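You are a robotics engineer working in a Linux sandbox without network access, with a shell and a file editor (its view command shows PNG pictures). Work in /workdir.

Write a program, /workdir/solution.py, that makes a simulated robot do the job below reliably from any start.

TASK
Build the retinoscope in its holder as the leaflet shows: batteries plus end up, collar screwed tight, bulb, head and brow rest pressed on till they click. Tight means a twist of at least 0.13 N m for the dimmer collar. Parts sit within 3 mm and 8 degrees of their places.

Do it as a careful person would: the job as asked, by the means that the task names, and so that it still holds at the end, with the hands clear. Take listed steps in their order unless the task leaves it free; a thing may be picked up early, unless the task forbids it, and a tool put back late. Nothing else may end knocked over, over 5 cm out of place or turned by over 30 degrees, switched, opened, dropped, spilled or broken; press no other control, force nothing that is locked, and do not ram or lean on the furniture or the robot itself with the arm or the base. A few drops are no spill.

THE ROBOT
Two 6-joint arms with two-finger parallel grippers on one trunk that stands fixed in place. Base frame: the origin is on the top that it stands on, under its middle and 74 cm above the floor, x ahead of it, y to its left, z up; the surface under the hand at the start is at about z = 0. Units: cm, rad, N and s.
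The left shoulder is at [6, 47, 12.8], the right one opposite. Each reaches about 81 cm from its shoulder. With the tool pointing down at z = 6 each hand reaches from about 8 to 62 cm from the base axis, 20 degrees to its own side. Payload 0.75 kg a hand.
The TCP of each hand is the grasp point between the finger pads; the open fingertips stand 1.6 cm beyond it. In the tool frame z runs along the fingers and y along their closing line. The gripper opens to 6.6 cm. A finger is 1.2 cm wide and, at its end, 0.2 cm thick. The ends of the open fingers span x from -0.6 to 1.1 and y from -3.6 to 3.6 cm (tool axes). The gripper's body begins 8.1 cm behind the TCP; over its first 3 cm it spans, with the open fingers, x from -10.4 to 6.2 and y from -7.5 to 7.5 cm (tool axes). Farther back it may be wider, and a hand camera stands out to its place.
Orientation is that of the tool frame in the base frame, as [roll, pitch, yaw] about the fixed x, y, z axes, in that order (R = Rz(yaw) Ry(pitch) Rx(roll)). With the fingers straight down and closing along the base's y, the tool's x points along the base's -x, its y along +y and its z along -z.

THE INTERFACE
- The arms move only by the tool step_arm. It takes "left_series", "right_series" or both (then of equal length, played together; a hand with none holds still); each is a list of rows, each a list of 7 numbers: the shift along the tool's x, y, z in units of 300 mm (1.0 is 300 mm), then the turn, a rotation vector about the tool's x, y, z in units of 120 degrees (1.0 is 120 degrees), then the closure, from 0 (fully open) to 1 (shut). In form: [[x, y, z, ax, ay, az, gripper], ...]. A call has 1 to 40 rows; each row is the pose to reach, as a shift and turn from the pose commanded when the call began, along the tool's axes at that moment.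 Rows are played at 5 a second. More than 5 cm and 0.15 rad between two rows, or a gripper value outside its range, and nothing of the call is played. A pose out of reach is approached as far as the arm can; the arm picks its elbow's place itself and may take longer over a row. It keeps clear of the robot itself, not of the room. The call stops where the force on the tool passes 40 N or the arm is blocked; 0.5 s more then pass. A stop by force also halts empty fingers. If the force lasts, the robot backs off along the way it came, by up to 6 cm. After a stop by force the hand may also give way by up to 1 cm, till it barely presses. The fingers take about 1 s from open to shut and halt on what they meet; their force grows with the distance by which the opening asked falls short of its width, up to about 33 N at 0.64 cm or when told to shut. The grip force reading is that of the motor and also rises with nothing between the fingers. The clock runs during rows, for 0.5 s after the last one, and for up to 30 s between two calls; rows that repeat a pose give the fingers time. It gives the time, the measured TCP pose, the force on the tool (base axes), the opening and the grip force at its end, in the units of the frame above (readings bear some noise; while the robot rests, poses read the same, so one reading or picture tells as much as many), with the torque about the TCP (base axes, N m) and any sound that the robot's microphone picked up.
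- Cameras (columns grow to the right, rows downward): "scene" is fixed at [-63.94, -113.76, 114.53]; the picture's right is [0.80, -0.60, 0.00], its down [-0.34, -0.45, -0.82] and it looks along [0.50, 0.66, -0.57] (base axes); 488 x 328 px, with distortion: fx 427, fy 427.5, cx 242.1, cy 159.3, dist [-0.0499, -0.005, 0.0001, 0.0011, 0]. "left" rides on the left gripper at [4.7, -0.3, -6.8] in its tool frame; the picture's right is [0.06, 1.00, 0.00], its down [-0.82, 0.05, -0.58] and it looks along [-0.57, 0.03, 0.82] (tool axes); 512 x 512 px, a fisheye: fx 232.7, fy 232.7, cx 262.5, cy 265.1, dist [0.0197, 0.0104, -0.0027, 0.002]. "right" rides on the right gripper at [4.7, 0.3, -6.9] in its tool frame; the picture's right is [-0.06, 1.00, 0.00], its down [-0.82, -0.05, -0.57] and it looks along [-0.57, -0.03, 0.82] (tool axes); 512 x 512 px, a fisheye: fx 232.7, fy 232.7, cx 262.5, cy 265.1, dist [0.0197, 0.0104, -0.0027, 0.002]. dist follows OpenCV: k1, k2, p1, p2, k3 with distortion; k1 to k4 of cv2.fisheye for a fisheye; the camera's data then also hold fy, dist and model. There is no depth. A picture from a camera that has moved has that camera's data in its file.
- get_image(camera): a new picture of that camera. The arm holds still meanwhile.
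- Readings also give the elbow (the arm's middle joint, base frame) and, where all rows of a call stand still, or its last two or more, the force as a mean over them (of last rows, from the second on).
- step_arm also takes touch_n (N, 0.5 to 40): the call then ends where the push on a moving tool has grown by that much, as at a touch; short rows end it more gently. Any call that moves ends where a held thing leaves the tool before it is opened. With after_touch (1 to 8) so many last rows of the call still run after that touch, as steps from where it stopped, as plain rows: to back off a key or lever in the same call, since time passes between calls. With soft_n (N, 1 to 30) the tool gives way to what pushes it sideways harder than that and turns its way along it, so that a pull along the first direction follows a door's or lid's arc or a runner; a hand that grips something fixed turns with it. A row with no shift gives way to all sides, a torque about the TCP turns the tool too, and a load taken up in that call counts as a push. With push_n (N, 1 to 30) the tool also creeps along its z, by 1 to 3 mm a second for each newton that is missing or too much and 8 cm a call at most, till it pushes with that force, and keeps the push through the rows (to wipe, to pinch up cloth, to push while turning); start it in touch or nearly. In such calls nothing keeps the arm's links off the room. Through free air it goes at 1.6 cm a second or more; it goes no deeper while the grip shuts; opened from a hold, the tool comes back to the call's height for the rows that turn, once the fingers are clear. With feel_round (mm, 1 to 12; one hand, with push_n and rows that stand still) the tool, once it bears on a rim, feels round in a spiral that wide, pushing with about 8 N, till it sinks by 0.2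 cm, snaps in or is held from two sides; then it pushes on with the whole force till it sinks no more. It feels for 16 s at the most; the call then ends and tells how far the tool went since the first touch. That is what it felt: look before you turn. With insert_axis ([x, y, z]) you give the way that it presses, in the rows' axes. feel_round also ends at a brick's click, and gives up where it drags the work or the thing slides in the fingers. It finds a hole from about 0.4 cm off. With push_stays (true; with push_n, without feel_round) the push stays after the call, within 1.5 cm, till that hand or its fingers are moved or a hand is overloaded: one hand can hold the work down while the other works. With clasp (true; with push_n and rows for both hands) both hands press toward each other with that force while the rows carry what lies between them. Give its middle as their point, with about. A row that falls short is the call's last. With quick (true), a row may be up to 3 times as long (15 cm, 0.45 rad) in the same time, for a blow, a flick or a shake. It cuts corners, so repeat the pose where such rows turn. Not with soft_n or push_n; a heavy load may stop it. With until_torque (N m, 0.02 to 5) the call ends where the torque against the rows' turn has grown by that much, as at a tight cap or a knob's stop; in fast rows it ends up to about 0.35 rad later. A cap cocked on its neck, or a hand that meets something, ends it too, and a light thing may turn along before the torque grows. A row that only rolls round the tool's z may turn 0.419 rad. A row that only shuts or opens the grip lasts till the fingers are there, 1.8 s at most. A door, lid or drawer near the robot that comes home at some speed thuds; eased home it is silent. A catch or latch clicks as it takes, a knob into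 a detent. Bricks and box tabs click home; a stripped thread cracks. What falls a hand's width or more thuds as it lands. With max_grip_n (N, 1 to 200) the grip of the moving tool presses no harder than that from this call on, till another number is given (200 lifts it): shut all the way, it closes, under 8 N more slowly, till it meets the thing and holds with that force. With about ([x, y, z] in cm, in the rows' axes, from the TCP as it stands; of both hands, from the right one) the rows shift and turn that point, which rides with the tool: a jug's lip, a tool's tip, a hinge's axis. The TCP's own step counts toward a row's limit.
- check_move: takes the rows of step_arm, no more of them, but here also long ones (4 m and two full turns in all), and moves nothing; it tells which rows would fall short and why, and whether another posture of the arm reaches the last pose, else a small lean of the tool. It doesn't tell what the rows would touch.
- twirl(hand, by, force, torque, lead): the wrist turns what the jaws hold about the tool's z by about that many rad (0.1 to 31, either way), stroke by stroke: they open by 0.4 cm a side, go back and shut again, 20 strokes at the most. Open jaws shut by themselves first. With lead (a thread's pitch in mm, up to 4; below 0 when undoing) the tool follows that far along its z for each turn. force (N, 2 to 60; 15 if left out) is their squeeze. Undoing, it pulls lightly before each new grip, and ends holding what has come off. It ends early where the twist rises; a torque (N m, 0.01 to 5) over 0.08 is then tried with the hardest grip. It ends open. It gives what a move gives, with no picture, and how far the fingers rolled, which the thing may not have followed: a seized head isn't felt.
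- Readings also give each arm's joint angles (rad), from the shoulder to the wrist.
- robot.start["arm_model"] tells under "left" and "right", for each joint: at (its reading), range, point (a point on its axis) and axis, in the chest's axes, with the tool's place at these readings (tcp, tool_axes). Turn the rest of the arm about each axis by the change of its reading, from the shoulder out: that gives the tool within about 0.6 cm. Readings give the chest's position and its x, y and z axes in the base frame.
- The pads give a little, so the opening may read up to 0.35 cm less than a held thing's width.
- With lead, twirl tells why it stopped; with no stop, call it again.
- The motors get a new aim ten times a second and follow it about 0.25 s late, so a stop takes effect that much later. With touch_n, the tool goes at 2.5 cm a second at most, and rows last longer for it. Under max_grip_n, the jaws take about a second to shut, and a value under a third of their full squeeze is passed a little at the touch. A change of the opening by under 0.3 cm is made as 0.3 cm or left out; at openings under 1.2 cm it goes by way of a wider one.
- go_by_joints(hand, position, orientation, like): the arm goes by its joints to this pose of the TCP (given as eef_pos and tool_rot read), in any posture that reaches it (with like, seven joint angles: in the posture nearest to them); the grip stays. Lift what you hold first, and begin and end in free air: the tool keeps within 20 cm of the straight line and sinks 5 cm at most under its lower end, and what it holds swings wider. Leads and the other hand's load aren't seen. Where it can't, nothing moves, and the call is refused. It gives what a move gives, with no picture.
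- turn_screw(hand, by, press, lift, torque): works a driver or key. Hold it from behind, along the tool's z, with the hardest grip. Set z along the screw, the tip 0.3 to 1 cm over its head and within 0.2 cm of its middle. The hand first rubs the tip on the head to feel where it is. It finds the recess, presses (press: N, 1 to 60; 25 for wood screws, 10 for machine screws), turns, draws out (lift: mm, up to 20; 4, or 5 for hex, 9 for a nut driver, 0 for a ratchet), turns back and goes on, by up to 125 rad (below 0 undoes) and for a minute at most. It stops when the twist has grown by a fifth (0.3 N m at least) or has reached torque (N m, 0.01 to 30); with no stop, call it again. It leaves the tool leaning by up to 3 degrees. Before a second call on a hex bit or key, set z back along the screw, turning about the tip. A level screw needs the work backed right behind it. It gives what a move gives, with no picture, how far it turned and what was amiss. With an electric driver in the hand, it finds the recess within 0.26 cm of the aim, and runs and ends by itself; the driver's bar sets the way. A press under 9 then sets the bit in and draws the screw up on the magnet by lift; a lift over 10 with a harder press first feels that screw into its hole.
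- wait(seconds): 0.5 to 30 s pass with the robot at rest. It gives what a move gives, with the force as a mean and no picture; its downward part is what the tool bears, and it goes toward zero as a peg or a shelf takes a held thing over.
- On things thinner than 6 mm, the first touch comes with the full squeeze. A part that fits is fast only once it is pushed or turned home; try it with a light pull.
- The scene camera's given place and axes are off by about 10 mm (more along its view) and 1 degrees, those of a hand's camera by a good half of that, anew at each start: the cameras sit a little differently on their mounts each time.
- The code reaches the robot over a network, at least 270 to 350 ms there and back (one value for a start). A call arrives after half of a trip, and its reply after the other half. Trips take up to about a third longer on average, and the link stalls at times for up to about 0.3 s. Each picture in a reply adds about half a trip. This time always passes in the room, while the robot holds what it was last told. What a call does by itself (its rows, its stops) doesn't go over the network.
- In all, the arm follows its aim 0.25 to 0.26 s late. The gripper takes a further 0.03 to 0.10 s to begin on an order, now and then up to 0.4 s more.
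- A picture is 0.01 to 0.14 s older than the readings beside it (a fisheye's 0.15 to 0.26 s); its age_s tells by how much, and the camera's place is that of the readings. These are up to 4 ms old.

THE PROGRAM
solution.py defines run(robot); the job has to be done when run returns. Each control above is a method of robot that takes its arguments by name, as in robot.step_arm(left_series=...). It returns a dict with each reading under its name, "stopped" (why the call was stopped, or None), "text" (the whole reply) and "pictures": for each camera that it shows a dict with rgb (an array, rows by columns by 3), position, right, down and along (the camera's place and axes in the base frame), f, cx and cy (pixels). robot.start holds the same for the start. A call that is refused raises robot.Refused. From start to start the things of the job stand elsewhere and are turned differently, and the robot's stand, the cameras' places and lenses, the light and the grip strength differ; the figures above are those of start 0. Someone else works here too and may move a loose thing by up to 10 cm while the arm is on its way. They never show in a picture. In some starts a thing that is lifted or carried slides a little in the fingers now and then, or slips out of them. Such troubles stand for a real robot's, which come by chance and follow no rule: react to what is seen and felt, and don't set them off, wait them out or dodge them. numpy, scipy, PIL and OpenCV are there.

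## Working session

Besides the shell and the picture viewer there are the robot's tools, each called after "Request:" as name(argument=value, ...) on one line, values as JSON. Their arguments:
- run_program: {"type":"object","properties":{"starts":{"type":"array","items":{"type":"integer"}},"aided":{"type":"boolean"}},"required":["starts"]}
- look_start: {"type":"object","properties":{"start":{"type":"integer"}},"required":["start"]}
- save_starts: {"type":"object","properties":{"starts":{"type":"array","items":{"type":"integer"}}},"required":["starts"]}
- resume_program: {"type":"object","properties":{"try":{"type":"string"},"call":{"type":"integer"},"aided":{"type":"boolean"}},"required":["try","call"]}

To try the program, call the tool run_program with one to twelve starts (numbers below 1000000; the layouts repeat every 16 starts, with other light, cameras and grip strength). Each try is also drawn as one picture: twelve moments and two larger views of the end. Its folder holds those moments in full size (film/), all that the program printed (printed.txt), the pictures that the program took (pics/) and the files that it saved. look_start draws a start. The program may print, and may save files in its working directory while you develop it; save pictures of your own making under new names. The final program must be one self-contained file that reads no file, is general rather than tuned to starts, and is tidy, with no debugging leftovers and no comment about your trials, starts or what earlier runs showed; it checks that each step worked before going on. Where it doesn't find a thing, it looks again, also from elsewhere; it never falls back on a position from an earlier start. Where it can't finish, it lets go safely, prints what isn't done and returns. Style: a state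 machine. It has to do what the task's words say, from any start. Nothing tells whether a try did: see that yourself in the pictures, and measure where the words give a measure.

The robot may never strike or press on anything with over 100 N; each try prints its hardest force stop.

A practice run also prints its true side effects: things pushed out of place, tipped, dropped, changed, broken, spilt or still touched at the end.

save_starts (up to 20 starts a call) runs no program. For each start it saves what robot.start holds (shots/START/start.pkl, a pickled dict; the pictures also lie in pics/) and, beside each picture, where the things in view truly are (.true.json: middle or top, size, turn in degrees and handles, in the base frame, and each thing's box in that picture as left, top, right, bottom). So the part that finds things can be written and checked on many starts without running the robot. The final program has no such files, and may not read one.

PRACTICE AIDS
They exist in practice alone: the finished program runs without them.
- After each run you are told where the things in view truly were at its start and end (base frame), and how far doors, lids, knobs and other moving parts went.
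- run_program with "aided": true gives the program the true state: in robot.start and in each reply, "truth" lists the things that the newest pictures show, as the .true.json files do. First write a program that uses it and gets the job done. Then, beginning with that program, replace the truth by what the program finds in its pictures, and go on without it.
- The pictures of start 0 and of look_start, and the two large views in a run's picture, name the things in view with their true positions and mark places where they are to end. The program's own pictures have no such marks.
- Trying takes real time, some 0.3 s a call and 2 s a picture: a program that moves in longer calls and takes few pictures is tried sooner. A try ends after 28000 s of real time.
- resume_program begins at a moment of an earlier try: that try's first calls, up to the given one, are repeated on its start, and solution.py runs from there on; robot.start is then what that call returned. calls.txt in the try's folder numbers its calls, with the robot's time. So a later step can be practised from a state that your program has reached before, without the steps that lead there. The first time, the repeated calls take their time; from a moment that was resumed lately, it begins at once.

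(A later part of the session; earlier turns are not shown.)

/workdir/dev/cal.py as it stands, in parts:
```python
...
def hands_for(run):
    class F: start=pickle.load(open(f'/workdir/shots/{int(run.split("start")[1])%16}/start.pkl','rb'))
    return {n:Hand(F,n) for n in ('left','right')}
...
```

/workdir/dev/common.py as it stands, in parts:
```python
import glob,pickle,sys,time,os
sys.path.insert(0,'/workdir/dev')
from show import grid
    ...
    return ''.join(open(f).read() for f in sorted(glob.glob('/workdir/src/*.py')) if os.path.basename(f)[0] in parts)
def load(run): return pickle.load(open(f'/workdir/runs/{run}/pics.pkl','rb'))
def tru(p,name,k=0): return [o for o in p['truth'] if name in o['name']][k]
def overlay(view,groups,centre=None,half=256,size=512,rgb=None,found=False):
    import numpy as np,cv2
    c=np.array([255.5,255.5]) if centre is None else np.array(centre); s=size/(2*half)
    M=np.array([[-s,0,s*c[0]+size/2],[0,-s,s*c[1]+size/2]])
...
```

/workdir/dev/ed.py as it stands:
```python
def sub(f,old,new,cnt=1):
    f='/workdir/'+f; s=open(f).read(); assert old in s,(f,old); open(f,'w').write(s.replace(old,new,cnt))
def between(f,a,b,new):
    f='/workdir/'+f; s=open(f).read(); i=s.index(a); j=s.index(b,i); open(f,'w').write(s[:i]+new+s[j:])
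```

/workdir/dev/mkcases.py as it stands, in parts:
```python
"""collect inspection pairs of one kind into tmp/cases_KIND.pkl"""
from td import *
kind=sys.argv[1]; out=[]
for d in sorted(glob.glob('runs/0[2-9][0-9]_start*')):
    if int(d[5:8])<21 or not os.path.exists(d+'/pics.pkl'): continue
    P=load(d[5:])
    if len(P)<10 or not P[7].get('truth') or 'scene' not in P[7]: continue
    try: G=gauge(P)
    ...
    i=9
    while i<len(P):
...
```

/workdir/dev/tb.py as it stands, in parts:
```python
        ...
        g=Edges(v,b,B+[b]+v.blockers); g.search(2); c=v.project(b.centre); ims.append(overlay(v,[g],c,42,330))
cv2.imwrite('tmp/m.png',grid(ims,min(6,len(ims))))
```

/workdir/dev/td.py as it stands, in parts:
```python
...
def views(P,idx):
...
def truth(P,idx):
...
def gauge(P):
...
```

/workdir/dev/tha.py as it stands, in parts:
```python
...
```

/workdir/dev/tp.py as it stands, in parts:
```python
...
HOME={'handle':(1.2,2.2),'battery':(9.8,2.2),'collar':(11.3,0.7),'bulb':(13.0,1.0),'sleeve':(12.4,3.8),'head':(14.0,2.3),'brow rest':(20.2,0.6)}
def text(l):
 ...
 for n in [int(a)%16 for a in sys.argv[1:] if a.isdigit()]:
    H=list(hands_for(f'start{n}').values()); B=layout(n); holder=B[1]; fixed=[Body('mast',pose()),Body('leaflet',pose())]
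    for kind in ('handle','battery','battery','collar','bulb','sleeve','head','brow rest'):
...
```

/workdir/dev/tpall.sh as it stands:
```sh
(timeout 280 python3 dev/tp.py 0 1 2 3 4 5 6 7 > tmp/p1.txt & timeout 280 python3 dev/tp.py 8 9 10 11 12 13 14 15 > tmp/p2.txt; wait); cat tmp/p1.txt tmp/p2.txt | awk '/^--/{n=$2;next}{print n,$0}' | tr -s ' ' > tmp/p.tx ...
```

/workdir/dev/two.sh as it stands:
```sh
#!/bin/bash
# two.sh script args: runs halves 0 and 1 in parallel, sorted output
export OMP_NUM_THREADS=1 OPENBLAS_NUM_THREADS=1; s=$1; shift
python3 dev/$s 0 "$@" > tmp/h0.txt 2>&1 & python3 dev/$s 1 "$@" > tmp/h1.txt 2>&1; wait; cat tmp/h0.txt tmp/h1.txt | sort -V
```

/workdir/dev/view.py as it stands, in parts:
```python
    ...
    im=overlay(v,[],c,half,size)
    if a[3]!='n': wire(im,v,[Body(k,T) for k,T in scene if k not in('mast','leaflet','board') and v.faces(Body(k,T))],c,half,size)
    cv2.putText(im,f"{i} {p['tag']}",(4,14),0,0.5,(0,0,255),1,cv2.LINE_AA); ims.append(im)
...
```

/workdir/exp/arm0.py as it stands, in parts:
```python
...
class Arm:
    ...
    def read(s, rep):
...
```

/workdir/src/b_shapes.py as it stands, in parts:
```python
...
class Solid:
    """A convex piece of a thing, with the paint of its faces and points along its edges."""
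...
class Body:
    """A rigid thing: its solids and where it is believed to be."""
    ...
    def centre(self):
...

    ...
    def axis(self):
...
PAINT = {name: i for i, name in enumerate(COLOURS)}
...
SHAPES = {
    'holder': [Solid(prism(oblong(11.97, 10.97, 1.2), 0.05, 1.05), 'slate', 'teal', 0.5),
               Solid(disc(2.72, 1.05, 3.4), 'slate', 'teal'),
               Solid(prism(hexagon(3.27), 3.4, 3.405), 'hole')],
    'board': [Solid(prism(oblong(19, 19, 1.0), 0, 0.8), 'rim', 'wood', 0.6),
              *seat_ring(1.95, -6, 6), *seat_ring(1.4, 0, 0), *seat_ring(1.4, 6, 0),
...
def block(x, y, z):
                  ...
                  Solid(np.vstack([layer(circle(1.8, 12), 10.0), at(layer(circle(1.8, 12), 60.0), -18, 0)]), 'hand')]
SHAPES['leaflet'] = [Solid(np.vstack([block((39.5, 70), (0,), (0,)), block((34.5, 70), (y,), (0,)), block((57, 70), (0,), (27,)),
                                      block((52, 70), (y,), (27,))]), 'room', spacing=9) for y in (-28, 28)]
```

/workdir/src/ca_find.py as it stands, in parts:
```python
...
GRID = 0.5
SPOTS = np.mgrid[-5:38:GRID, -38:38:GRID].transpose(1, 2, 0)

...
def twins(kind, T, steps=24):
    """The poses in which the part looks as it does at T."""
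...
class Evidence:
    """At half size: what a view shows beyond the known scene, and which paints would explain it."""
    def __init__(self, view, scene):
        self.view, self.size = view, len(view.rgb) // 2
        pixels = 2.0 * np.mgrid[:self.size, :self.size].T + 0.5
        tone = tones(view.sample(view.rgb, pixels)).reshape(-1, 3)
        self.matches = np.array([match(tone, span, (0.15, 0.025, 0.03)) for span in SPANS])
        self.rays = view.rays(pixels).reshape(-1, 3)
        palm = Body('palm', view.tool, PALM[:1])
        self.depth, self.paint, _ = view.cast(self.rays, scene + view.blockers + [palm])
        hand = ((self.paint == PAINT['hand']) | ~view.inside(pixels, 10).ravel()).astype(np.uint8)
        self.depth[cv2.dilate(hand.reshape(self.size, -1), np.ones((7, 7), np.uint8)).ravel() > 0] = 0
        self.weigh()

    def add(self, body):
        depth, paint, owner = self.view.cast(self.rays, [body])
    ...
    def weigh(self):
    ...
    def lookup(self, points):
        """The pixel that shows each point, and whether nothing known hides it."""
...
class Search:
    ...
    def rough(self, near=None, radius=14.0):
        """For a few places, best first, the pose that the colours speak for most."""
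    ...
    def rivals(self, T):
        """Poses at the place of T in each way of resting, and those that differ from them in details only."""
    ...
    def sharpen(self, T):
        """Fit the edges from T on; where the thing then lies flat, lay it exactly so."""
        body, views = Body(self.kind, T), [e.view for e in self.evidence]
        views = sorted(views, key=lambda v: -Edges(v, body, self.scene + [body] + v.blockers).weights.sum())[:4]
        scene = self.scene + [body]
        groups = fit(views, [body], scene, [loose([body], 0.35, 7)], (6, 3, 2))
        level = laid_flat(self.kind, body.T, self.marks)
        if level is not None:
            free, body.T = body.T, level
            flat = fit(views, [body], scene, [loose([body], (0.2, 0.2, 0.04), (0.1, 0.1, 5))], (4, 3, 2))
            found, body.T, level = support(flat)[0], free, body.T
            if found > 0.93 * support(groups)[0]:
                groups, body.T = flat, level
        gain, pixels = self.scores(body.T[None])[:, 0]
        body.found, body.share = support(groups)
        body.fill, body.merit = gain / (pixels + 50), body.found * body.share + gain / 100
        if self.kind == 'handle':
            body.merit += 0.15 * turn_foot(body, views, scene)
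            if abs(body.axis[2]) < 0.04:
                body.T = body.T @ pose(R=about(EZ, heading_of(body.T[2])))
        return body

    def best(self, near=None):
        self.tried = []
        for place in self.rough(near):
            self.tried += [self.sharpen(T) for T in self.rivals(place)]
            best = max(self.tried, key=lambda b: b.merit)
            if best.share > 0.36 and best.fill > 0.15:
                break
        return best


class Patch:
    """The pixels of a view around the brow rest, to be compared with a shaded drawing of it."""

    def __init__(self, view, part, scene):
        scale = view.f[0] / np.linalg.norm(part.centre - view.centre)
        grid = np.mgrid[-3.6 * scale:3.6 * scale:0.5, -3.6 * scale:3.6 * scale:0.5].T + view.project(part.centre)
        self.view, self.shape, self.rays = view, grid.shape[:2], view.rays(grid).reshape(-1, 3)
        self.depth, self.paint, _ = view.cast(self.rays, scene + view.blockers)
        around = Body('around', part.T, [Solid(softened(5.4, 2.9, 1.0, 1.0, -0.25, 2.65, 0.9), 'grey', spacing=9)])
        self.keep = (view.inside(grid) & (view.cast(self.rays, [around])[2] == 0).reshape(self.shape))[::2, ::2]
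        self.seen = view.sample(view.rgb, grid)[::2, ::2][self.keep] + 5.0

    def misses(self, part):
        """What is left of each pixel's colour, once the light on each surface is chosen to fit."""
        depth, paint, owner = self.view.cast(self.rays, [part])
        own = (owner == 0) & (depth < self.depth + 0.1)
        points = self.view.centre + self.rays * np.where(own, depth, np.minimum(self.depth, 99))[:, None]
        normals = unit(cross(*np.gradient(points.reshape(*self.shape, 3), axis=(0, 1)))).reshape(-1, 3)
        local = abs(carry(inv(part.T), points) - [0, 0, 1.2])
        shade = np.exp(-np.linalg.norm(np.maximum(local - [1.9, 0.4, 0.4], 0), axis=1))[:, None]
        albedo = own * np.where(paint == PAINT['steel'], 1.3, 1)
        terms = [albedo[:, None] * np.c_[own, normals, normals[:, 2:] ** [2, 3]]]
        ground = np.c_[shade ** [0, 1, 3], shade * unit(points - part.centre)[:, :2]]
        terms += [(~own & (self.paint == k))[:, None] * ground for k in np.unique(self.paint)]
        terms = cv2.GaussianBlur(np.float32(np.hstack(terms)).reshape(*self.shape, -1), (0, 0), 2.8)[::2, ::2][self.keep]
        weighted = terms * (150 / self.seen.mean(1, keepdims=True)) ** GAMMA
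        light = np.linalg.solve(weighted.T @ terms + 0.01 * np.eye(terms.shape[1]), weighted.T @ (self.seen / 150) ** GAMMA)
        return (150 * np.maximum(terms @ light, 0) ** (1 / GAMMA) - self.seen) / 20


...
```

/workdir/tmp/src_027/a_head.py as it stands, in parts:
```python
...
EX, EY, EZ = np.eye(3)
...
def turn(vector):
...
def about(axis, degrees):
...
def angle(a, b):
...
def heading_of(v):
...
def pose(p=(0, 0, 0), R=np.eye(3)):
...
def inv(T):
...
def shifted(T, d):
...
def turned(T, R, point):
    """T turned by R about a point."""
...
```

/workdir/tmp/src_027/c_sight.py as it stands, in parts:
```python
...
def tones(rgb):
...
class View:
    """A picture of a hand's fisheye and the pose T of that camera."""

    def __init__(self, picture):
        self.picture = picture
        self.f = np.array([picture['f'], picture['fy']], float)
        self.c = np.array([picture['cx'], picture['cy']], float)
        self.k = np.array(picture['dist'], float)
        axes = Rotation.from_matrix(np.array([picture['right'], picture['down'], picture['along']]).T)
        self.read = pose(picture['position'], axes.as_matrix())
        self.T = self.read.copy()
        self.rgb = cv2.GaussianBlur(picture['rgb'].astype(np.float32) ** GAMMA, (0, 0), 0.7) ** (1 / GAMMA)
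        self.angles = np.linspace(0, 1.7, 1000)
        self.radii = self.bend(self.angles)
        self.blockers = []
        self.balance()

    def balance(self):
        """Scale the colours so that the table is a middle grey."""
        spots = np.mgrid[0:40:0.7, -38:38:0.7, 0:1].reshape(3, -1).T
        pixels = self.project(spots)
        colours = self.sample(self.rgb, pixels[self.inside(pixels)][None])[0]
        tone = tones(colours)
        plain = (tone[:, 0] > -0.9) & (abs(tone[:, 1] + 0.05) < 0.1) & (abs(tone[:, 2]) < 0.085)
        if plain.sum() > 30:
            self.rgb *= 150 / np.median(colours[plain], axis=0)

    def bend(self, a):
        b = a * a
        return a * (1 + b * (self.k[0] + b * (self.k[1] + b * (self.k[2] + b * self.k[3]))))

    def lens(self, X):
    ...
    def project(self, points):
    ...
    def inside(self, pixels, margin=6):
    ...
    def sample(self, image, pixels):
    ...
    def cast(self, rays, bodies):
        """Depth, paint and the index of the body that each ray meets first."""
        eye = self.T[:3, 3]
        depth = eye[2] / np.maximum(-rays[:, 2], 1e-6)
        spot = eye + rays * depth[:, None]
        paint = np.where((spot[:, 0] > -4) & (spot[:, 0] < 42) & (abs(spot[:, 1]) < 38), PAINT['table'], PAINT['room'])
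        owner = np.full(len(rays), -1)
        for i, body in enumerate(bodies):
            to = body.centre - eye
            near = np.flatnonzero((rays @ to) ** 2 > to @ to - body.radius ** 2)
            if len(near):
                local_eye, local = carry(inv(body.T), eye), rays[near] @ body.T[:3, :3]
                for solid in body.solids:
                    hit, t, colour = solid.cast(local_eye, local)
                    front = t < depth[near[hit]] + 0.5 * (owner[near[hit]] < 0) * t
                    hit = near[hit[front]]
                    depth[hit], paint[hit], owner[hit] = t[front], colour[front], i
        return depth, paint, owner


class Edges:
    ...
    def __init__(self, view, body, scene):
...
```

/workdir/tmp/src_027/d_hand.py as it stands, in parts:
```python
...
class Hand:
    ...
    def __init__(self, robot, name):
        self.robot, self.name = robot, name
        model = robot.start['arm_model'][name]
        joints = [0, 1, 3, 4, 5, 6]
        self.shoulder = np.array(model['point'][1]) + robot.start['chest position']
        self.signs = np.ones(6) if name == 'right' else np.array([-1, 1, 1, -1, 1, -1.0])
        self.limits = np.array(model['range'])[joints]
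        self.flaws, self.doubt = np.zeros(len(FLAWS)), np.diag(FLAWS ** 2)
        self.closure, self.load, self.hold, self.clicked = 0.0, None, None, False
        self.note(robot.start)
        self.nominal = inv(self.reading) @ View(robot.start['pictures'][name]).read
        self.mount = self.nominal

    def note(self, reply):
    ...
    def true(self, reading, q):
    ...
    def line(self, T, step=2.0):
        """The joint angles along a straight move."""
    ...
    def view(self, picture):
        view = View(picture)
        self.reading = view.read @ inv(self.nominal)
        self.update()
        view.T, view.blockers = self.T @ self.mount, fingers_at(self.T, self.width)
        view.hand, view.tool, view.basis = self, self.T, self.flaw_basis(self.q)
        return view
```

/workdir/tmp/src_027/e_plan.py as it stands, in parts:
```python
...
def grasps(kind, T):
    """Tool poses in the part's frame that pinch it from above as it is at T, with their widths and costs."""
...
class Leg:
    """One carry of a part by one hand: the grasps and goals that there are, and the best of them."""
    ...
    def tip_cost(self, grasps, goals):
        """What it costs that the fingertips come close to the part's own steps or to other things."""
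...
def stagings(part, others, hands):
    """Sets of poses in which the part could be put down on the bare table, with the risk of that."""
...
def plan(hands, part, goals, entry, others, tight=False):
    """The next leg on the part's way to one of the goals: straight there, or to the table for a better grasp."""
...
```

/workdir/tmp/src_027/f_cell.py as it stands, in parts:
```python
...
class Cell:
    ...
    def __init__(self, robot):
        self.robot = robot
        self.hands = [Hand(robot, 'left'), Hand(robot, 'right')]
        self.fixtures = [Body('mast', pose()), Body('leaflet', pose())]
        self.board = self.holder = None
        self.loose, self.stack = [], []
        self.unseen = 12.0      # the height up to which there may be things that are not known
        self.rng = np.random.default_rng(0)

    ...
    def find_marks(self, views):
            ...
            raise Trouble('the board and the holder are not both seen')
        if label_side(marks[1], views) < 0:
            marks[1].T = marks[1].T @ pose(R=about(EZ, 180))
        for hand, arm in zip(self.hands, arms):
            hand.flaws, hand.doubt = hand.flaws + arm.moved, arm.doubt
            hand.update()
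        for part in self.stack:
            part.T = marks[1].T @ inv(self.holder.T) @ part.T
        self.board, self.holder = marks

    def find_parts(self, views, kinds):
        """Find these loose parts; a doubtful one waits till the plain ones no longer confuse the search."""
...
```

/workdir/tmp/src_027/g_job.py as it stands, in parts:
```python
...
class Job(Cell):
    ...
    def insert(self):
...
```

```bash
cd /workdir && export OMP_NUM_THREADS=1 OPENBLAS_NUM_THREADS=1 && python3 - <<'E'
import sys; sys.path.insert(0,'dev')
from ed import *
f='src/ca_find.py'
sub(f,"""            if abs(body.axis[2]) < 0.04:
                body.T = body.T @ pose(R=about(EZ, heading_of(body.T[2])))
""","")
between(f,"    def best(self, near=None):","class Patch:",'''    def jostled(self, body):
        """Fit again from poses close by, since a fit may stick on a highlight or a shadow."""
        for _ in range(20):
            if body.share > 0.45:
                break
            T = shifted(turned(body.T, turn(self.rng.normal(0, 0.09, 3)), body.centre), self.rng.normal(0, 0.3, 3))
            body = max(body, self.sharpen(T), key=lambda b: b.merit)
        return body

    def best(self, near=None):
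        self.tried = []
        for place in self.rough(near):
            self.tried += [self.sharpen(T) for T in self.rivals(place)]
            best = max(self.tried, key=lambda b: b.merit)
            if best.share > 0.36 and best.fill > 0.15:
                break
        return best if near is None else self.jostled(best)


''')
E
time bash dev/two.sh tha.py l noleaf | paste - -
```

```text
021_16:19  al 0.08 pe0.09 t89/88 h  73 sh0.46 f0.18 m71/33	022_6:19   al 1.25 pe18.94 t154/90 h-110 sh0.17 f-0.06 m8/1
022_7:19   al 0.09 pe0.08 t80/80 h  88 sh0.42 f0.29 m73/40	022_8:19   al 0.05 pe0.13 t91/90 h  66 sh0.40 f0.15 m61/35
024_6:9    al 0.11 pe0.06 t90/90 h   6 sh0.39 f0.17 m61/41	025_6:9    al 0.12 pe0.08 t90/90 h   6 sh0.41 f0.15 m63/37
026_0:9    al 0.11 pe0.09 t89/88 h  72 sh0.44 f0.26 m82/47	026_6:9    al 0.10 pe0.07 t90/90 h   6 sh0.41 f0.16 m63/34
027_0:9    al 0.10 pe0.10 t89/88 h  72 sh0.45 f0.26 m81/49	027_0:27   al 0.12 pe0.16 t115/115 h-114 sh0.38 f0.37 m78/50
027_0:35   al 0.16 pe0.07 t113/115 h-111 sh0.31 f0.39 m76/52	027_0:45   al 0.13 pe0.15 t115/115 h-113 sh0.37 f0.37 m81/51
027_0:55   al 0.12 pe0.16 t115/115 h-114 sh0.37 f0.38 m78/58	027_0:64   al 0.12 pe0.19 t114/115 h-113 sh0.33 f0.36 m74/53
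027_0:73   al 0.10 pe0.17 t115/115 h-113 sh0.37 f0.40 m86/60	027_0:83   al 0.12 pe0.17 t115/115 h-114 sh0.35 f0.35 m73/59
027_0:94   al-0.01 pe0.19 t86/86 h -76 sh0.28 f0.10 m31/20	027_0:115  al 0.11 pe0.01 t89/90 h-148 sh0.38 f0.22 m61/40
027_6:9    al 0.11 pe0.08 t90/90 h   6 sh0.41 f0.16 m64/34	027_6:21   al 0.07 pe0.24 t91/90 h   1 sh0.40 f0.16 m63/36
027_6:31   al 0.14 pe0.19 t90/90 h   3 sh0.40 f0.13 m59/27	027_6:41   al 0.16 pe1.04 t94/90 h   9 sh0.27 f0.15 m42/33
027_6:51   al 0.06 pe0.05 t90/90 h   3 sh0.43 f0.10 m61/33	027_6:61   al 0.08 pe0.14 t90/90 h   2 sh0.40 f0.15 m61/39
027_6:79   al 0.07 pe0.10 t90/90 h   2 sh0.37 f0.15 m56/33	027_6:88   al 0.10 pe0.15 t90/90 h   2 sh0.42 f0.12 m62/33
027_6:116  al 0.10 pe0.06 t89/90 h   2 sh0.43 f0.16 m63/37	
real	0m39.573s
user	1m16.819s
sys	0m0.318s
```

```bash
cd /workdir && python3 - <<'E'
import json,glob
for n in range(16):
    S={}
    for f in glob.glob(f'shots/{n}/pics/*.true.json'):
        T=json.load(open(f)); T=T if isinstance(T,list) else T.get('things',T)
        for o in T:
            if not any(k in o['name'] for k in('retino','holder','battery','sleeve','collar','brow')): S[o['name']]=(o['centre'][:2],o['size'])
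    print(n,S)
E
```

```text
Traceback (most recent call last):
  File "<stdin>", line 7, in <module>
KeyError: 'size'
```

View /workdir/start0/pics/000_scene.png

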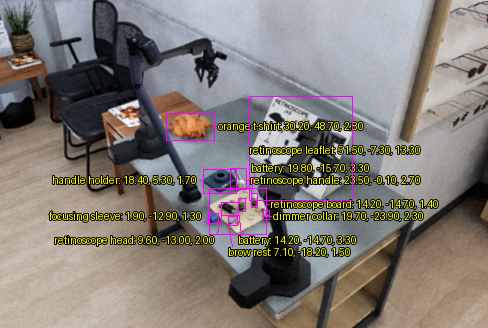

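```bash
cd /workdir && python3 - <<'E'
import json,glob
for n in range(16):
    S={}
    for f in glob.glob(f'shots/{n}/pics/*.true.json'):
        T=json.load(open(f)); T=T if isinstance(T,list) else T.get('things',T)
        for o in T:
            if not any(k in o['name'] for k in('retino','holder','battery','sleeve','collar','brow')): S[o['name']]=[round(x) for x in o.get('centre',o.get('top',[0,0]))[:2]]
    print(n,S,end='; ')
E
python3 - <<'E'
import sys; sys.path.insert(0,'/workdir/dev')
import os; os.chdir('/workdir')
from td import *
P=load('027_start6'); ims=[]
g=np.mgrid[-20:80:0.2,-70:70:0.2,0:1].transpose(1,2,3,0)[:,:,0]
acc=[]
for i in range(8):
    v=View(P[i]); v.T=P[i]['T']; px=v.project(g); im=v.sample(v.rgb,px); ok=v.inside(px)&(im.mean(-1)>45); im[~ok]=np.nan; acc.append(im)
im=np.nan_to_num(np.nanmedian(acc,0)).clip(0,255).astype(np.uint8)[::-1,::-1,::-1].copy()
for x in range(-20,80,10): cv2.putText(im,str(x),(2,int((80-x)*5)),0,0.4,(0,0,255),1); cv2.line(im,(25,int((80-x)*5)),(35,int((80-x)*5)),(0,0,255))
for y in range(-60,70,20): cv2.putText(im,str(y),(int((70-y)*5),495),0,0.4,(0,0,255),1)
cv2.imwrite('tmp/m.png',im)
E
```

```text
0 {'orange t-shirt': [30, 49]}; 1 {}; 2 {'orange t-shirt': [30, 49]}; 3 {}; 4 {'orange t-shirt': [30, 49]}; 5 {}; 6 {}; 7 {'orange t-shirt': [30, 49]}; 8 {'orange t-shirt': [30, 49]}; 9 {}; 10 {'orange t-shirt': [30, 49]}; 11 {}; 12 {'orange t-shirt': [30, 39]}; 13 {'orange t-shirt': [30, 49]}; 14 {'orange t-shirt': [30, 49]}; 15 {'orange t-shirt': [30, 49]}; <stdin>:9: RuntimeWarning: All-NaN slice encountered
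```

View /workdir/tmp/m.png

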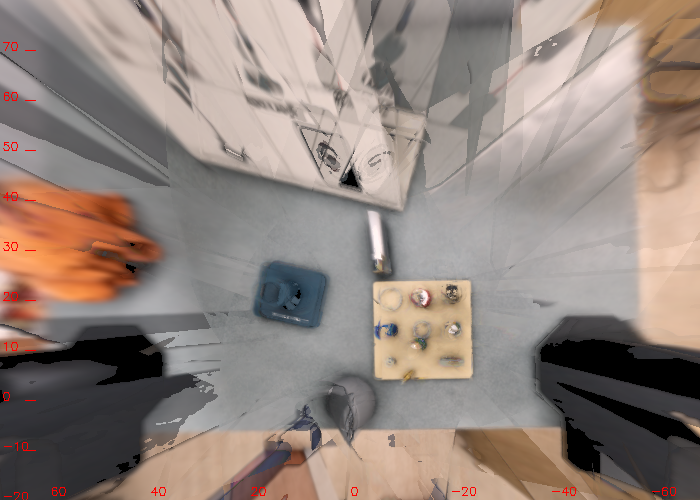

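```bash
cd /workdir && export OMP_NUM_THREADS=1 OPENBLAS_NUM_THREADS=1 && python3 - <<'E'
import sys; sys.path.insert(0,'dev')
from ed import *
f='src/b_shapes.py'
between(f,"SHAPES['leaflet'] =","",'') if False else None
s=open('/workdir/'+f).read(); i=s.index("SHAPES['leaflet'] =")
s=s[:i]+"""SHAPES['leaflet'] = [Solid(np.vstack([block((-0.5, 20), (-22.5, 22.5), (0,)), block((9, 10.5), (-22.5, 22.5), (27,))]), 'room', spacing=9)]
SHAPES['backdrop'] = [Solid(np.vstack([block((39.5, 70), (0,), (0,)), block((34.5, 70), (y,), (0,)), block((49, 70), (0,), (27,)),
                                       block((44, 70), (y,), (27,))]), 'room', spacing=9) for y in (-28, 28)]
"""
open('/workdir/'+f,'w').write(s)
sub('src/c_sight.py',"(spot[:, 0] < 42)","(spot[:, 0] < 55)")
f='src/ca_find.py'
sub(f,"np.mgrid[-5:38:GRID, -38:38:GRID]","np.mgrid[-5:50:GRID, -38:38:GRID]")
sub(f,"""        self.weigh()

    def add(""","""        self.depth[self.paint == PAINT['room']] = 0
        self.weigh()

    def add(""")
sub(f,"""        for _ in range(20):
            if body.share > 0.45:
""","""        for k in range(40):
            if body.share > 0.45 - 0.003 * k:
""")
s=open('/workdir/'+f).read()
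s+='''

def find_leaflet(views):
    """The leaflet's stand, from the outline along which the table's colour ends at its foot."""
    bare, count = 0.0, 0.5
    for evidence in (Evidence(view, []) for view in views):
        pixel, seen = evidence.lookup(np.dstack([SPOTS, 0 * SPOTS[..., 0]]))
        bare, count = bare + seen * (evidence.matches[PAINT['table']][pixel] - 0.5), count + seen
    band = np.mgrid[-2.75:3:0.5, -24.5:25:1.0].reshape(2, -1).T
    signs = np.where((band[:, 0] > 0) & (abs(band[:, 1]) < 21), -1, 1)
    places, best = np.mgrid[36:50:GRID, -14:14.1:1.0].reshape(2, -1).T, (-np.inf,)
    for yaw in np.arange(-27, 28, 1.5):
        cells = np.round((places[:, None] + band @ about(EZ, yaw)[:2, :2].T - SPOTS[0, 0]) / GRID).astype(int)
        totals = np.pad(bare / count, ((0, 40), (0, 40)))[cells[..., 0], cells[..., 1]] @ signs
        best = max(best, (totals.max(), yaw, *places[totals.argmax()]))
    return Body('leaflet', pose([*best[2:], 0], about(EZ, best[1])))
'''
open('/workdir/'+f,'w').write(s)
E
cat > dev/tle.py <<'E'
from td import *
for d in sorted(glob.glob('runs/02[1237]_start*'))[int(sys.argv[1])::2]:
    P=load(d[5:]); t=time.time(); b=find_leaflet(views(P,range(8))); o=[o for o in truth(P,range(8)) if 'leaflet' in o['name']][0]
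    T=inv(b.T)@inv(gauge(P))@pose(o['centre'],about(EZ,o['yaw']+90))@pose([-9.65,0,-13.3])
    print(d[5:],T[:2,3].round(1),'%.0f'%heading_of(T[:3,0]),'%.1fs'%(time.time()-t))
E
bash dev/two.sh tle.py | paste - - -
```

```text
021_start16 [-0.3  0.3] -1 0.8s	021_start17 [-0.2 -3.2] 1 0.8s	022_start2 [-0.3 -0.4] 1 0.7s
022_start3 [-0.3  0.4] -1 0.7s	022_start4 [-0.2 -3.3] 1 0.7s	022_start5 [-0.1  0.9] -1 0.7s
022_start6 [-0.1  0.6] -1 0.7s	022_start7 [-0.3 -2.6] 1 0.7s	022_start8 [-0.2 -0.2] 0 0.7s
023_start9 [-0.3 -2.1] -0 0.7s	023_start10 [-1.8  0.9] -4 0.7s	023_start11 [-0.1 -1. ] -0 0.7s
023_start12 [-0.  -3.5] 0 0.7s	023_start13 [-0.2 -0.3] -1 0.7s	023_start14 [-0.2 -0.6] -0 0.7s
023_start15 [  0.8 -13. ] 3 0.7s	027_start0 [-0.4 -0.7] -1 0.8s	027_start2 [-0.3 -1.5] 1 0.7s
027_start3 [-0.4  0.5] -1 0.7s	027_start5 [0.1 2.1] -1 0.7s	027_start6 [-0.2  0.5] -1 0.7s
027_start14 [-0.2 -0.8] -0 0.8s		
```

```bash
cd /workdir && export OMP_NUM_THREADS=1 OPENBLAS_NUM_THREADS=1 && python3 - <<'E'
import sys; sys.path.insert(0,'/workdir/dev')
from td import *
ims=[]
for r in ('023_start10','023_start15','023_start12'):
    P=load(r); bare,count=0.,.5
    for e in (Evidence(v,[]) for v in views(P,range(8))):
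        pixel,seen=e.lookup(np.dstack([SPOTS,0*SPOTS[...,0]])); bare,count=bare+seen*(e.matches[PAINT['table']][pixel]-.5),count+seen
    ims.append(cv2.resize(((bare/count+.5)*255).astype(np.uint8)[::-1,::-1],None,fx=2.5,fy=2.5)); print([o for o in truth(P,range(8)) if 'leaflet' in o['name']][0])
cv2.imwrite('tmp/m.png',np.hstack(ims))
E
```

```text
{'name': 'retinoscope leaflet', 'centre': [50.5, 6.2, 13.3], 'size': [42.0, 19.3, 26.5], 'yaw': -108.0, 'tilt': 0, 'foot_top_z': [0.0, 26.5]}
{'name': 'retinoscope leaflet', 'centre': [60.1, -9.0, 13.3], 'size': [42.0, 19.3, 26.5], 'yaw': -88.0, 'tilt': 0, 'foot_top_z': [0.0, 26.5]}
{'name': 'retinoscope leaflet', 'centre': [56.7, -11.5, 13.3], 'size': [42.0, 19.3, 26.5], 'yaw': -83.0, 'tilt': 0, 'foot_top_z': [0.0, 26.5]}
```

View /workdir/tmp/m.png

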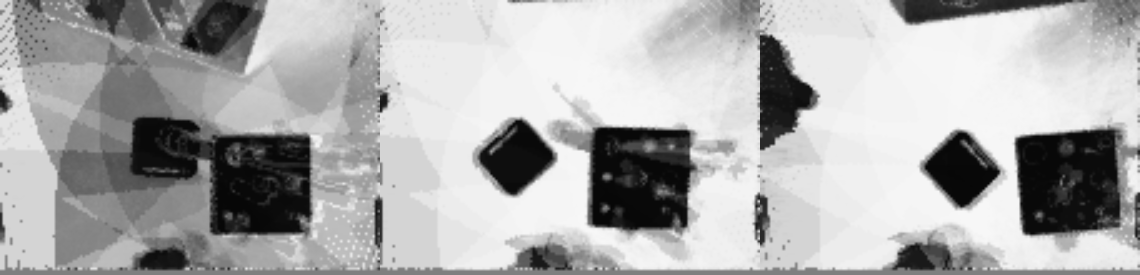

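```bash
cd /workdir && export OMP_NUM_THREADS=1 OPENBLAS_NUM_THREADS=1 && cat > dev/twb.py <<'E'
from td import *
for d in sorted(glob.glob('runs/02[1237]_start*'))[int(sys.argv[1])::2]:
    P=load(d[5:]); out=[]; raw=[]
    for v,p in zip(views(P,range(8)),P):
        B=[Body(*b) for b in P[7]['scene']]; e=Evidence(v,B); m=(e.paint==PAINT['table'])&(e.depth>0)&(e.depth<45)
        out.append(e.matches[PAINT['table']][m].mean()); raw.append(np.median(tones(p['rgb'][::2,::2].reshape(-1,3)[m].astype(float)),0))
    print(d[9:].replace('start',''),' '.join('%2d'%(100*o) for o in out),raw[0].round(2),raw[4].round(2))
E
bash dev/two.sh twb.py
```

```text
2 97 97 90 95 96 96 97 99 [ 0.02 -0.07  0.02] [ 0.02 -0.1   0.04]
3 98 96 91 94 93 96 95 95 [-0.04 -0.04 -0.01] [ 0.01 -0.06  0.01]
4 89 92 86 96 91 96 96 96 [-0.16 -0.07  0.01] [ 0.03 -0.05 -0.01]
5 98 92 87 82 89 97 96 94 [ 0.06 -0.05  0.01] [ 0.11 -0.06  0.02]
6 93 86 77 94 81 97 97 100 [-0.13 -0.09  0.04] [-0.03 -0.08  0.02]
7 97 88 82 93 90 97 97 99 [ 0.04 -0.07  0.  ] [ 0.18 -0.09  0.01]
8 95 91 79 91 88 96 96 99 [-0.05  0.01 -0.04] [ 0.04 -0.07  0.02]
10 20 12 24 92 78 97 97 94 [-0.01 -0.19  0.06] [ 0.13 -0.06  0.02]
11 97 89 81 91 91 97 97 96 [ 0.07 -0.02 -0.03] [ 0.05 -0.06  0.01]
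12 96 97 94 94 96 96 95 99 [ 0.03 -0.07  0.03] [ 0.06 -0.04  0.  ]
14 96 94 88 96 95 97 96 99 [-0.05 -0.04  0.01] [ 0.22 -0.07  0.02]
16 97 89 86 88 89 96 96 98 [-0.05 -0.05  0.01] [-0.09 -0.05 -0.01]
17 99 97 91 96 97 96 96 99 [ 0.23 -0.08  0.02] [ 0.13 -0.05  0.02]
Traceback (most recent call last):
Traceback (most recent call last):
ValueError: cannot convert float NaN to integer
ValueError: cannot convert float NaN to integer
  File "/workdir/dev/twb.py", line 7, in <genexpr>
  File "/workdir/dev/twb.py", line 7, in <genexpr>
  File "/workdir/dev/twb.py", line 7, in <module>
  File "/workdir/dev/twb.py", line 7, in <module>
  out.append(e.matches[PAINT['table']][m].mean()); raw.append(np.median(tones(p['rgb'][::2,::2].reshape(-1,3)[m].astype(float)),0))
  out.append(e.matches[PAINT['table']][m].mean()); raw.append(np.median(tones(p['rgb'][::2,::2].reshape(-1,3)[m].astype(float)),0))
  return _methods._mean(a, axis=axis, dtype=dtype,
  return _methods._mean(a, axis=axis, dtype=dtype,
  ret = ret.dtype.type(ret / rcount)
  ret = ret.dtype.type(ret / rcount)
  ret = um.true_divide(
  ret = um.true_divide(
    print(d[9:].replace('start',''),' '.join('%2d'%(100*o) for o in out),raw[0].round(2),raw[4].round(2))
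    print(d[9:].replace('start',''),' '.join('%2d'%(100*o) for o in out),raw[0].round(2),raw[4].round(2))
    print(d[9:].replace('start',''),' '.join('%2d'%(100*o) for o in out),raw[0].round(2),raw[4].round(2))
    print(d[9:].replace('start',''),' '.join('%2d'%(100*o) for o in out),raw[0].round(2),raw[4].round(2))
                                    ~~~~~~~~^^^^^^^^^^^^^^^^^^^^^^^^^^^^
                                    ~~~~~~~~^^^^^^^^^^^^^^^^^^^^^^^^^^^^
                                             ~~~~~^^~~~~~~
                                             ~~~~~^^~~~~~~
numpy/_core/fromnumeric.py:3860: RuntimeWarning: Mean of empty slice.
numpy/_core/fromnumeric.py:3860: RuntimeWarning: Mean of empty slice.
numpy/_core/_methods.py:136: RuntimeWarning: invalid value encountered in divide
numpy/_core/_methods.py:136: RuntimeWarning: invalid value encountered in divide
numpy/_core/_methods.py:144: RuntimeWarning: invalid value encountered in divide
numpy/_core/_methods.py:144: RuntimeWarning: invalid value encountered in divide
/workdir/dev/twb.py:6: RuntimeWarning: Mean of empty slice.
/workdir/dev/twb.py:6: RuntimeWarning: Mean of empty slice.
```

```bash
cd /workdir && export OMP_NUM_THREADS=1 OPENBLAS_NUM_THREADS=1 && python3 - <<'E'
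import sys; sys.path.insert(0,'dev')
from ed import *
sub('dev/common.py',"def load(run): return pickle.load(open(f'/workdir/runs/{run}/pics.pkl','rb'))","""def load(run):
    P=pickle.load(open(f'/workdir/runs/{run}/pics.pkl','rb'))
    for p in P:
        if 'scene' in p: p['scene']=[('backdrop' if k=='leaflet' and T[0,3]==0 else k,T) for k,T in p['scene']]
    return P""")
between('src/c_sight.py',"        tone = tones(colours)\n        plain","    def bend(","""        tone = tones(colours)
        counts, reds, blues = np.histogram2d(*tone[tone[:, 0] > -0.9, 1:].T, 50, [(-0.35, 0.15), (-0.25, 0.25)])
        counts = cv2.GaussianBlur(counts, (0, 0), 1.5)
        red, blue = np.unravel_index(counts.argmax(), counts.shape)
        plain = (tone[:, 0] > -0.9) & (np.linalg.norm(tone[:, 1:] - [reds[red] + 0.005, blues[blue] + 0.005], axis=1) < 0.05)
        if plain.sum() > 30:
            self.rgb *= 150 / np.median(colours[plain], axis=0)

""")
sub('src/c_sight.py',"so that the table is a middle grey.","so that the table, whose hue is the commonest where it lies, is a middle grey.")
sub('dev/view.py',"'leaflet','board'","'leaflet','backdrop','board'")
E
cat > dev/twb.py <<'E'
from td import *
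for d in sorted(glob.glob('runs/02[1237]_start*'))[int(sys.argv[1])::2]:
    P=load(d[5:]); G={'left':[],'right':[]}
    for i,p in enumerate(P):
        v=View(p); g=np.log(v.rgb[200:300,200:300].mean((0,1))/p['rgb'][200:300,200:300].mean((0,1))); G[p['hand']].append((g[1],g[0]-g[1],g[2]-g[1],i))
    out=''
    for h,g in G.items():
        g=np.array(g); m=np.median(g,0); dev=abs(g-m)[:,1:3].max(1); out+=' %s %s max %.3f@%d br %.2f..%.2f'%(h[0],m[1:3].round(2),dev.max(),g[dev.argmax(),3],g[:,0].min(),g[:,0].max())
    print(d[5:].replace('start',''),out)
E
bash dev/two.sh twb.py; python3 dev/mkcases.py handle >/dev/null
```

```text
021_16  l [ 0.06 -0.  ] max 0.007@2 br -0.08..0.03 r [0.05 0.01] max 0.014@23 br -0.13..0.19
021_17  l [ 0.08 -0.02] max 0.009@2 br -0.33..-0.19 r [ 0.06 -0.02] max 0.022@20 br -0.22..0.09
022_2  l [ 0.07 -0.02] max 0.002@0 br -0.14..-0.11 r [ 0.1  -0.04] max 0.008@22 br -0.16..0.10
022_3  l [0.04 0.01] max 0.008@19 br -0.15..0.07 r [ 0.06 -0.  ] max 0.016@8 br -0.08..0.21
022_4  l [ 0.08 -0.02] max 0.007@2 br -0.09..0.12 r [0.06 0.01] max 0.015@23 br -0.15..0.05
022_5  l [ 0.06 -0.01] max 0.008@2 br -0.12..-0.09 r [ 0.07 -0.01] max 0.013@15 br -0.09..0.19
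022_6  l [ 0.09 -0.04] max 0.004@2 br -0.04..0.04 r [ 0.08 -0.02] max 0.011@20 br -0.01..0.11
022_7  l [ 0.07 -0.  ] max 0.007@2 br -0.14..-0.10 r [ 0.1  -0.01] max 0.014@9 br -0.19..0.11
022_8  l [-0.02  0.04] max 0.001@2 br -0.05..0.04 r [ 0.07 -0.01] max 0.014@20 br -0.07..0.10
023_9  l [ 0.09 -0.03] max 0.005@1 br -0.15..-0.09 r [ 0.1  -0.03] max 0.018@16 br -0.18..0.02
023_10  l [ 0.21 -0.07] max 0.003@1 br -0.20..-0.03 r [ 0.06 -0.02] max 0.014@22 br -0.17..0.01
023_11  l [0.02 0.03] max 0.006@1 br -0.13..-0.05 r [ 0.07 -0.  ] max 0.010@17 br -0.16..0.11
023_12  l [ 0.07 -0.03] max 0.005@2 br -0.19..-0.12 r [0.04 0.  ] max 0.016@23 br -0.14..0.05
023_13  l [ 0.13 -0.04] max 0.006@2 br -0.16..-0.09 r [ 0.1  -0.02] max 0.018@14 br -0.20..0.10
023_14  l [ 0.04 -0.01] max 0.015@2 br -0.16..-0.04 r [ 0.07 -0.02] max 0.020@20 br -0.27..-0.04
023_15  l [0.04 0.03] max 0.003@1 br -0.07..0.11 r [ 0.09 -0.02] max 0.017@23 br -0.06..0.15
027_0  l [ 0.09 -0.03] max 0.012@15 br -0.30..-0.02 r [ 0.06 -0.02] max 0.020@116 br -0.17..0.13
027_2  l [ 0.07 -0.02] max 0.019@44 br -0.27..-0.01 r [ 0.1  -0.04] max 0.017@26 br -0.08..0.11
027_3  l [0.04 0.01] max 0.010@51 br -0.14..0.10 r [ 0.07 -0.  ] max 0.016@43 br -0.09..0.22
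027_5  l [ 0.06 -0.01] max 0.007@54 br -0.18..0.11 r [ 0.07 -0.01] max 0.019@35 br -0.07..0.25
027_6  l [ 0.09 -0.04] max 0.023@40 br -0.19..0.25 r [ 0.08 -0.02] max 0.008@91 br -0.09..0.24
027_14  l [ 0.04 -0.01] max 0.022@63 br -0.21..0.18 r [ 0.07 -0.02] max 0.074@54 br -0.52..-0.02
```

```bash
cd /workdir && export OMP_NUM_THREADS=1 OPENBLAS_NUM_THREADS=1 && python3 - <<'E'
import sys; sys.path.insert(0,'dev')
from ed import *
f='src/c_sight.py'
between(f,"    def balance(self):","    def bend(",'''    def balance(self, earlier):
        """Scale the colours so that the table, whose hue is the commonest in this view and earlier ones, is a middle grey."""
        spots = np.mgrid[0:36:0.7, -36:36:0.7, 0:1].reshape(3, -1).T
        pixels = self.project(spots)
        colours = self.sample(self.rgb, np.vstack([self.c, pixels[self.inside(pixels)]])[None])[0]
        tone = tones(colours)
        lit = tone[:, 0] > -0.9
        self.hues = earlier + np.histogram2d(*tone[lit, 1:].T, 100, [(-0.505, 0.495)] * 2)[0]
        commonest = np.unravel_index(cv2.GaussianBlur(self.hues, (0, 0), 1.5).argmax(), self.hues.shape)
        plain = lit & (np.linalg.norm(tone[:, 1:] - (np.array(commonest) / 100 - 0.5), axis=1) < 0.05)
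        if plain.sum() > 30:
            self.rgb *= 150 / np.median(colours[plain], axis=0)
        else:
            self.rgb /= np.exp(np.array([commonest[0], 50, commonest[1]], np.float32) / 100 - 0.5)

''')
sub(f,"def __init__(self, picture):","def __init__(self, picture, hues=0):")
sub(f,"        self.balance()","        self.balance(hues)")
f='src/d_hand.py'
sub(f,"""        view = View(picture)
        self.reading = view.read @ inv(self.nominal)""","""        view = View(picture, self.hues)
        self.reading, self.hues = view.read @ inv(self.nominal), view.hues""")
sub(f,"        self.mount = self.nominal\n","        self.mount, self.hues = self.nominal, 0\n")
sub('dev/twb.py',"v=View(p);","v=View(p,H[p['hand']]); H[p['hand']]=v.hues;")
sub('dev/twb.py',"G={'left'","H={'left':0,'right':0}; G={'left'")
E
bash dev/two.sh twb.py | awk '{print $1,$6,$7,$8,$9,$(NF-2),$NF}' | tr '\n' ';'; bash dev/two.sh tle.py | awk '{NF--; print}' | tr '\n' ';'
```

```text
021_16 ] max 0.006@2 br 0.014@15 -0.12..0.19;021_17 max 0.006@1 br -0.32..-0.18 0.016@20 -0.21..0.09;022_2 max 0.002@0 br -0.13..-0.09 0.007@15 -0.17..0.10;022_3 0.006@19 br -0.14..0.07 r 0.012@8 -0.08..0.21;022_4 max 0.007@2 br -0.05..0.13 0.023@23 -0.14..0.05;022_5 max 0.007@2 br -0.12..-0.08 0.012@8 -0.09..0.18;022_6 max 0.004@2 br -0.03..0.05 0.008@17 -0.01..0.11;022_7 ] max 0.007@2 br 0.008@8 -0.20..0.08;022_8 0.001@1 br -0.03..0.05 r 0.011@20 -0.09..0.09;023_9 max 0.003@2 br -0.14..-0.09 0.021@16 -0.16..0.03;023_10 max 0.005@1 br -0.20..-0.03 0.013@22 -0.17..0.01;023_11 0.005@1 br -0.14..-0.04 r 0.012@8 -0.16..0.11;023_12 max 0.005@0 br -0.17..-0.12 0.020@22 -0.14..0.07;023_13 max 0.003@1 br -0.12..-0.08 0.012@14 -0.19..0.10;023_14 max 0.011@2 br -0.15..-0.02 0.021@20 -0.35..-0.04;023_15 0.003@1 br -0.05..0.13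 r 0.017@12 -0.08..0.14;027_0 max 0.012@15 br -0.29..-0.02 0.018@116 -0.17..0.12;027_2 max 0.017@44 br -0.27..-0.00 0.014@26 -0.09..0.14;027_3 0.012@51 br -0.13..0.10 r 0.021@44 -0.10..0.22;027_5 max 0.007@23 br -0.18..0.11 0.019@61 -0.08..0.25;027_6 max 0.022@40 br -0.20..0.24 0.008@59 -0.09..0.22;027_14 max 0.013@63 br -0.21..0.11 0.019@52 -0.31..0.10;021_start16 [-0.3 0.3] -1;021_start17 [-0.1 -7.3] 1;022_start2 [-0.3 -0.4] 1;022_start3 [-0.3 0.4] -1;022_start4 [-0.2 -3.3] 1;022_start5 [0.1 2. ] -1;022_start6 [-0.1 0.6] -1;022_start7 [-0.3 -2.6] 1;022_start8 [-0.2 -0.2] 0;023_start9 [-0.3 -2.1] -0;023_start10 [-0.1 0.3] -1;023_start11 [-0.1 -1. ] -0;023_start12 [-0. -3.5] 0;023_start13 [-0.2 -0.3] -1;023_start14 [-0.2 -0.6] -0;023_start15 [ 0.8 -14. ] 3;027_start0 [-0.4 -0.7] -1;027_start2 [-0.3 -1.5] 1;027_start3 [-0.4 0.5] -1;027_start5 [0.1 2.1] -1;027_start6 [-0.2 0.5] -1;027_start14 [-0.2 -0.8] -0;
```

```bash
cd /workdir && export OMP_NUM_THREADS=1 OPENBLAS_NUM_THREADS=1 && python3 - <<'E'
import sys; sys.path.insert(0,'dev')
from ed import *
sub('src/b_shapes.py',"block((-0.5, 20), (-22.5, 22.5), (0,)), block((9, 10.5), (-22.5, 22.5), (27,))","block((-0.7, 20), (-24, 24), (0,)), block((8.5, 10.5), (-24, 24), (27,))")
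f='src/f_cell.py'
sub(f,"Body('leaflet', pose())","Body('backdrop', pose())")
sub(f,"        self.board, self.holder = marks\n","        self.board, self.holder = marks\n        self.fixtures[1] = find_leaflet(views)\n")
sub('dev/tp.py',"Body('leaflet',pose())","Body('backdrop',pose())")
E
cat > dev/tq.py <<'E'
"""tq.py RUN idx: plan from a logged scene"""
from tp import *
P=load(sys.argv[1])
for i in map(int,sys.argv[2:]):
    p=P[i]; B=[Body(*b) for b in p['scene']]; part=B.pop(p['target']); H=list(hands_for(sys.argv[1]).values()); holder=B[3]
    z,entry=HOME[part.kind]; t=time.time(); l=plan(H,part,twins(part.kind,holder.T@pose([0,0,z])),entry,B)
    print(i,part.kind,part.centre.round(1),part.axis.round(2),'NONE' if l is None else text(l)+('' if l.final else '  THEN t%d '%angle(l.goal[:3,2],EZ)+(text(l.then) if l.then else 'stuck')),'%.0fs'%(time.time()-t))
    if l is None:
        c=grasps(part.kind,part.T); print(len(c[0]))
        for h in H:
            st=next(stagings(part,B,H))[0]; g=Leg(h,part,part.T,c,st,0,B,True); print(h.name,len(g.poses),np.isfinite(g.costs).any(1).sum())
            ok=np.flatnonzero(np.isfinite(g.costs).any(1))
            if len(ok): a,b=g.tip_cost(ok,g.costs[ok].argmin(1)); print(np.isfinite(a).sum(),np.isfinite(b).sum())
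E
python3 dev/tq.py 027_start0 55 64; python3 dev/view.py 027_start0 "54,55" 130 500 2 a
```

```text
55 handle [17.2  0.   3.7] [-0.35 -0.84 -0.41] NONE 1s
1260
left 848 0
right 485 0
64 handle [17.1  0.1  3.5] [-0.36 -0.83 -0.42] NONE 1s
1260
left 823 0
right 513 0
```

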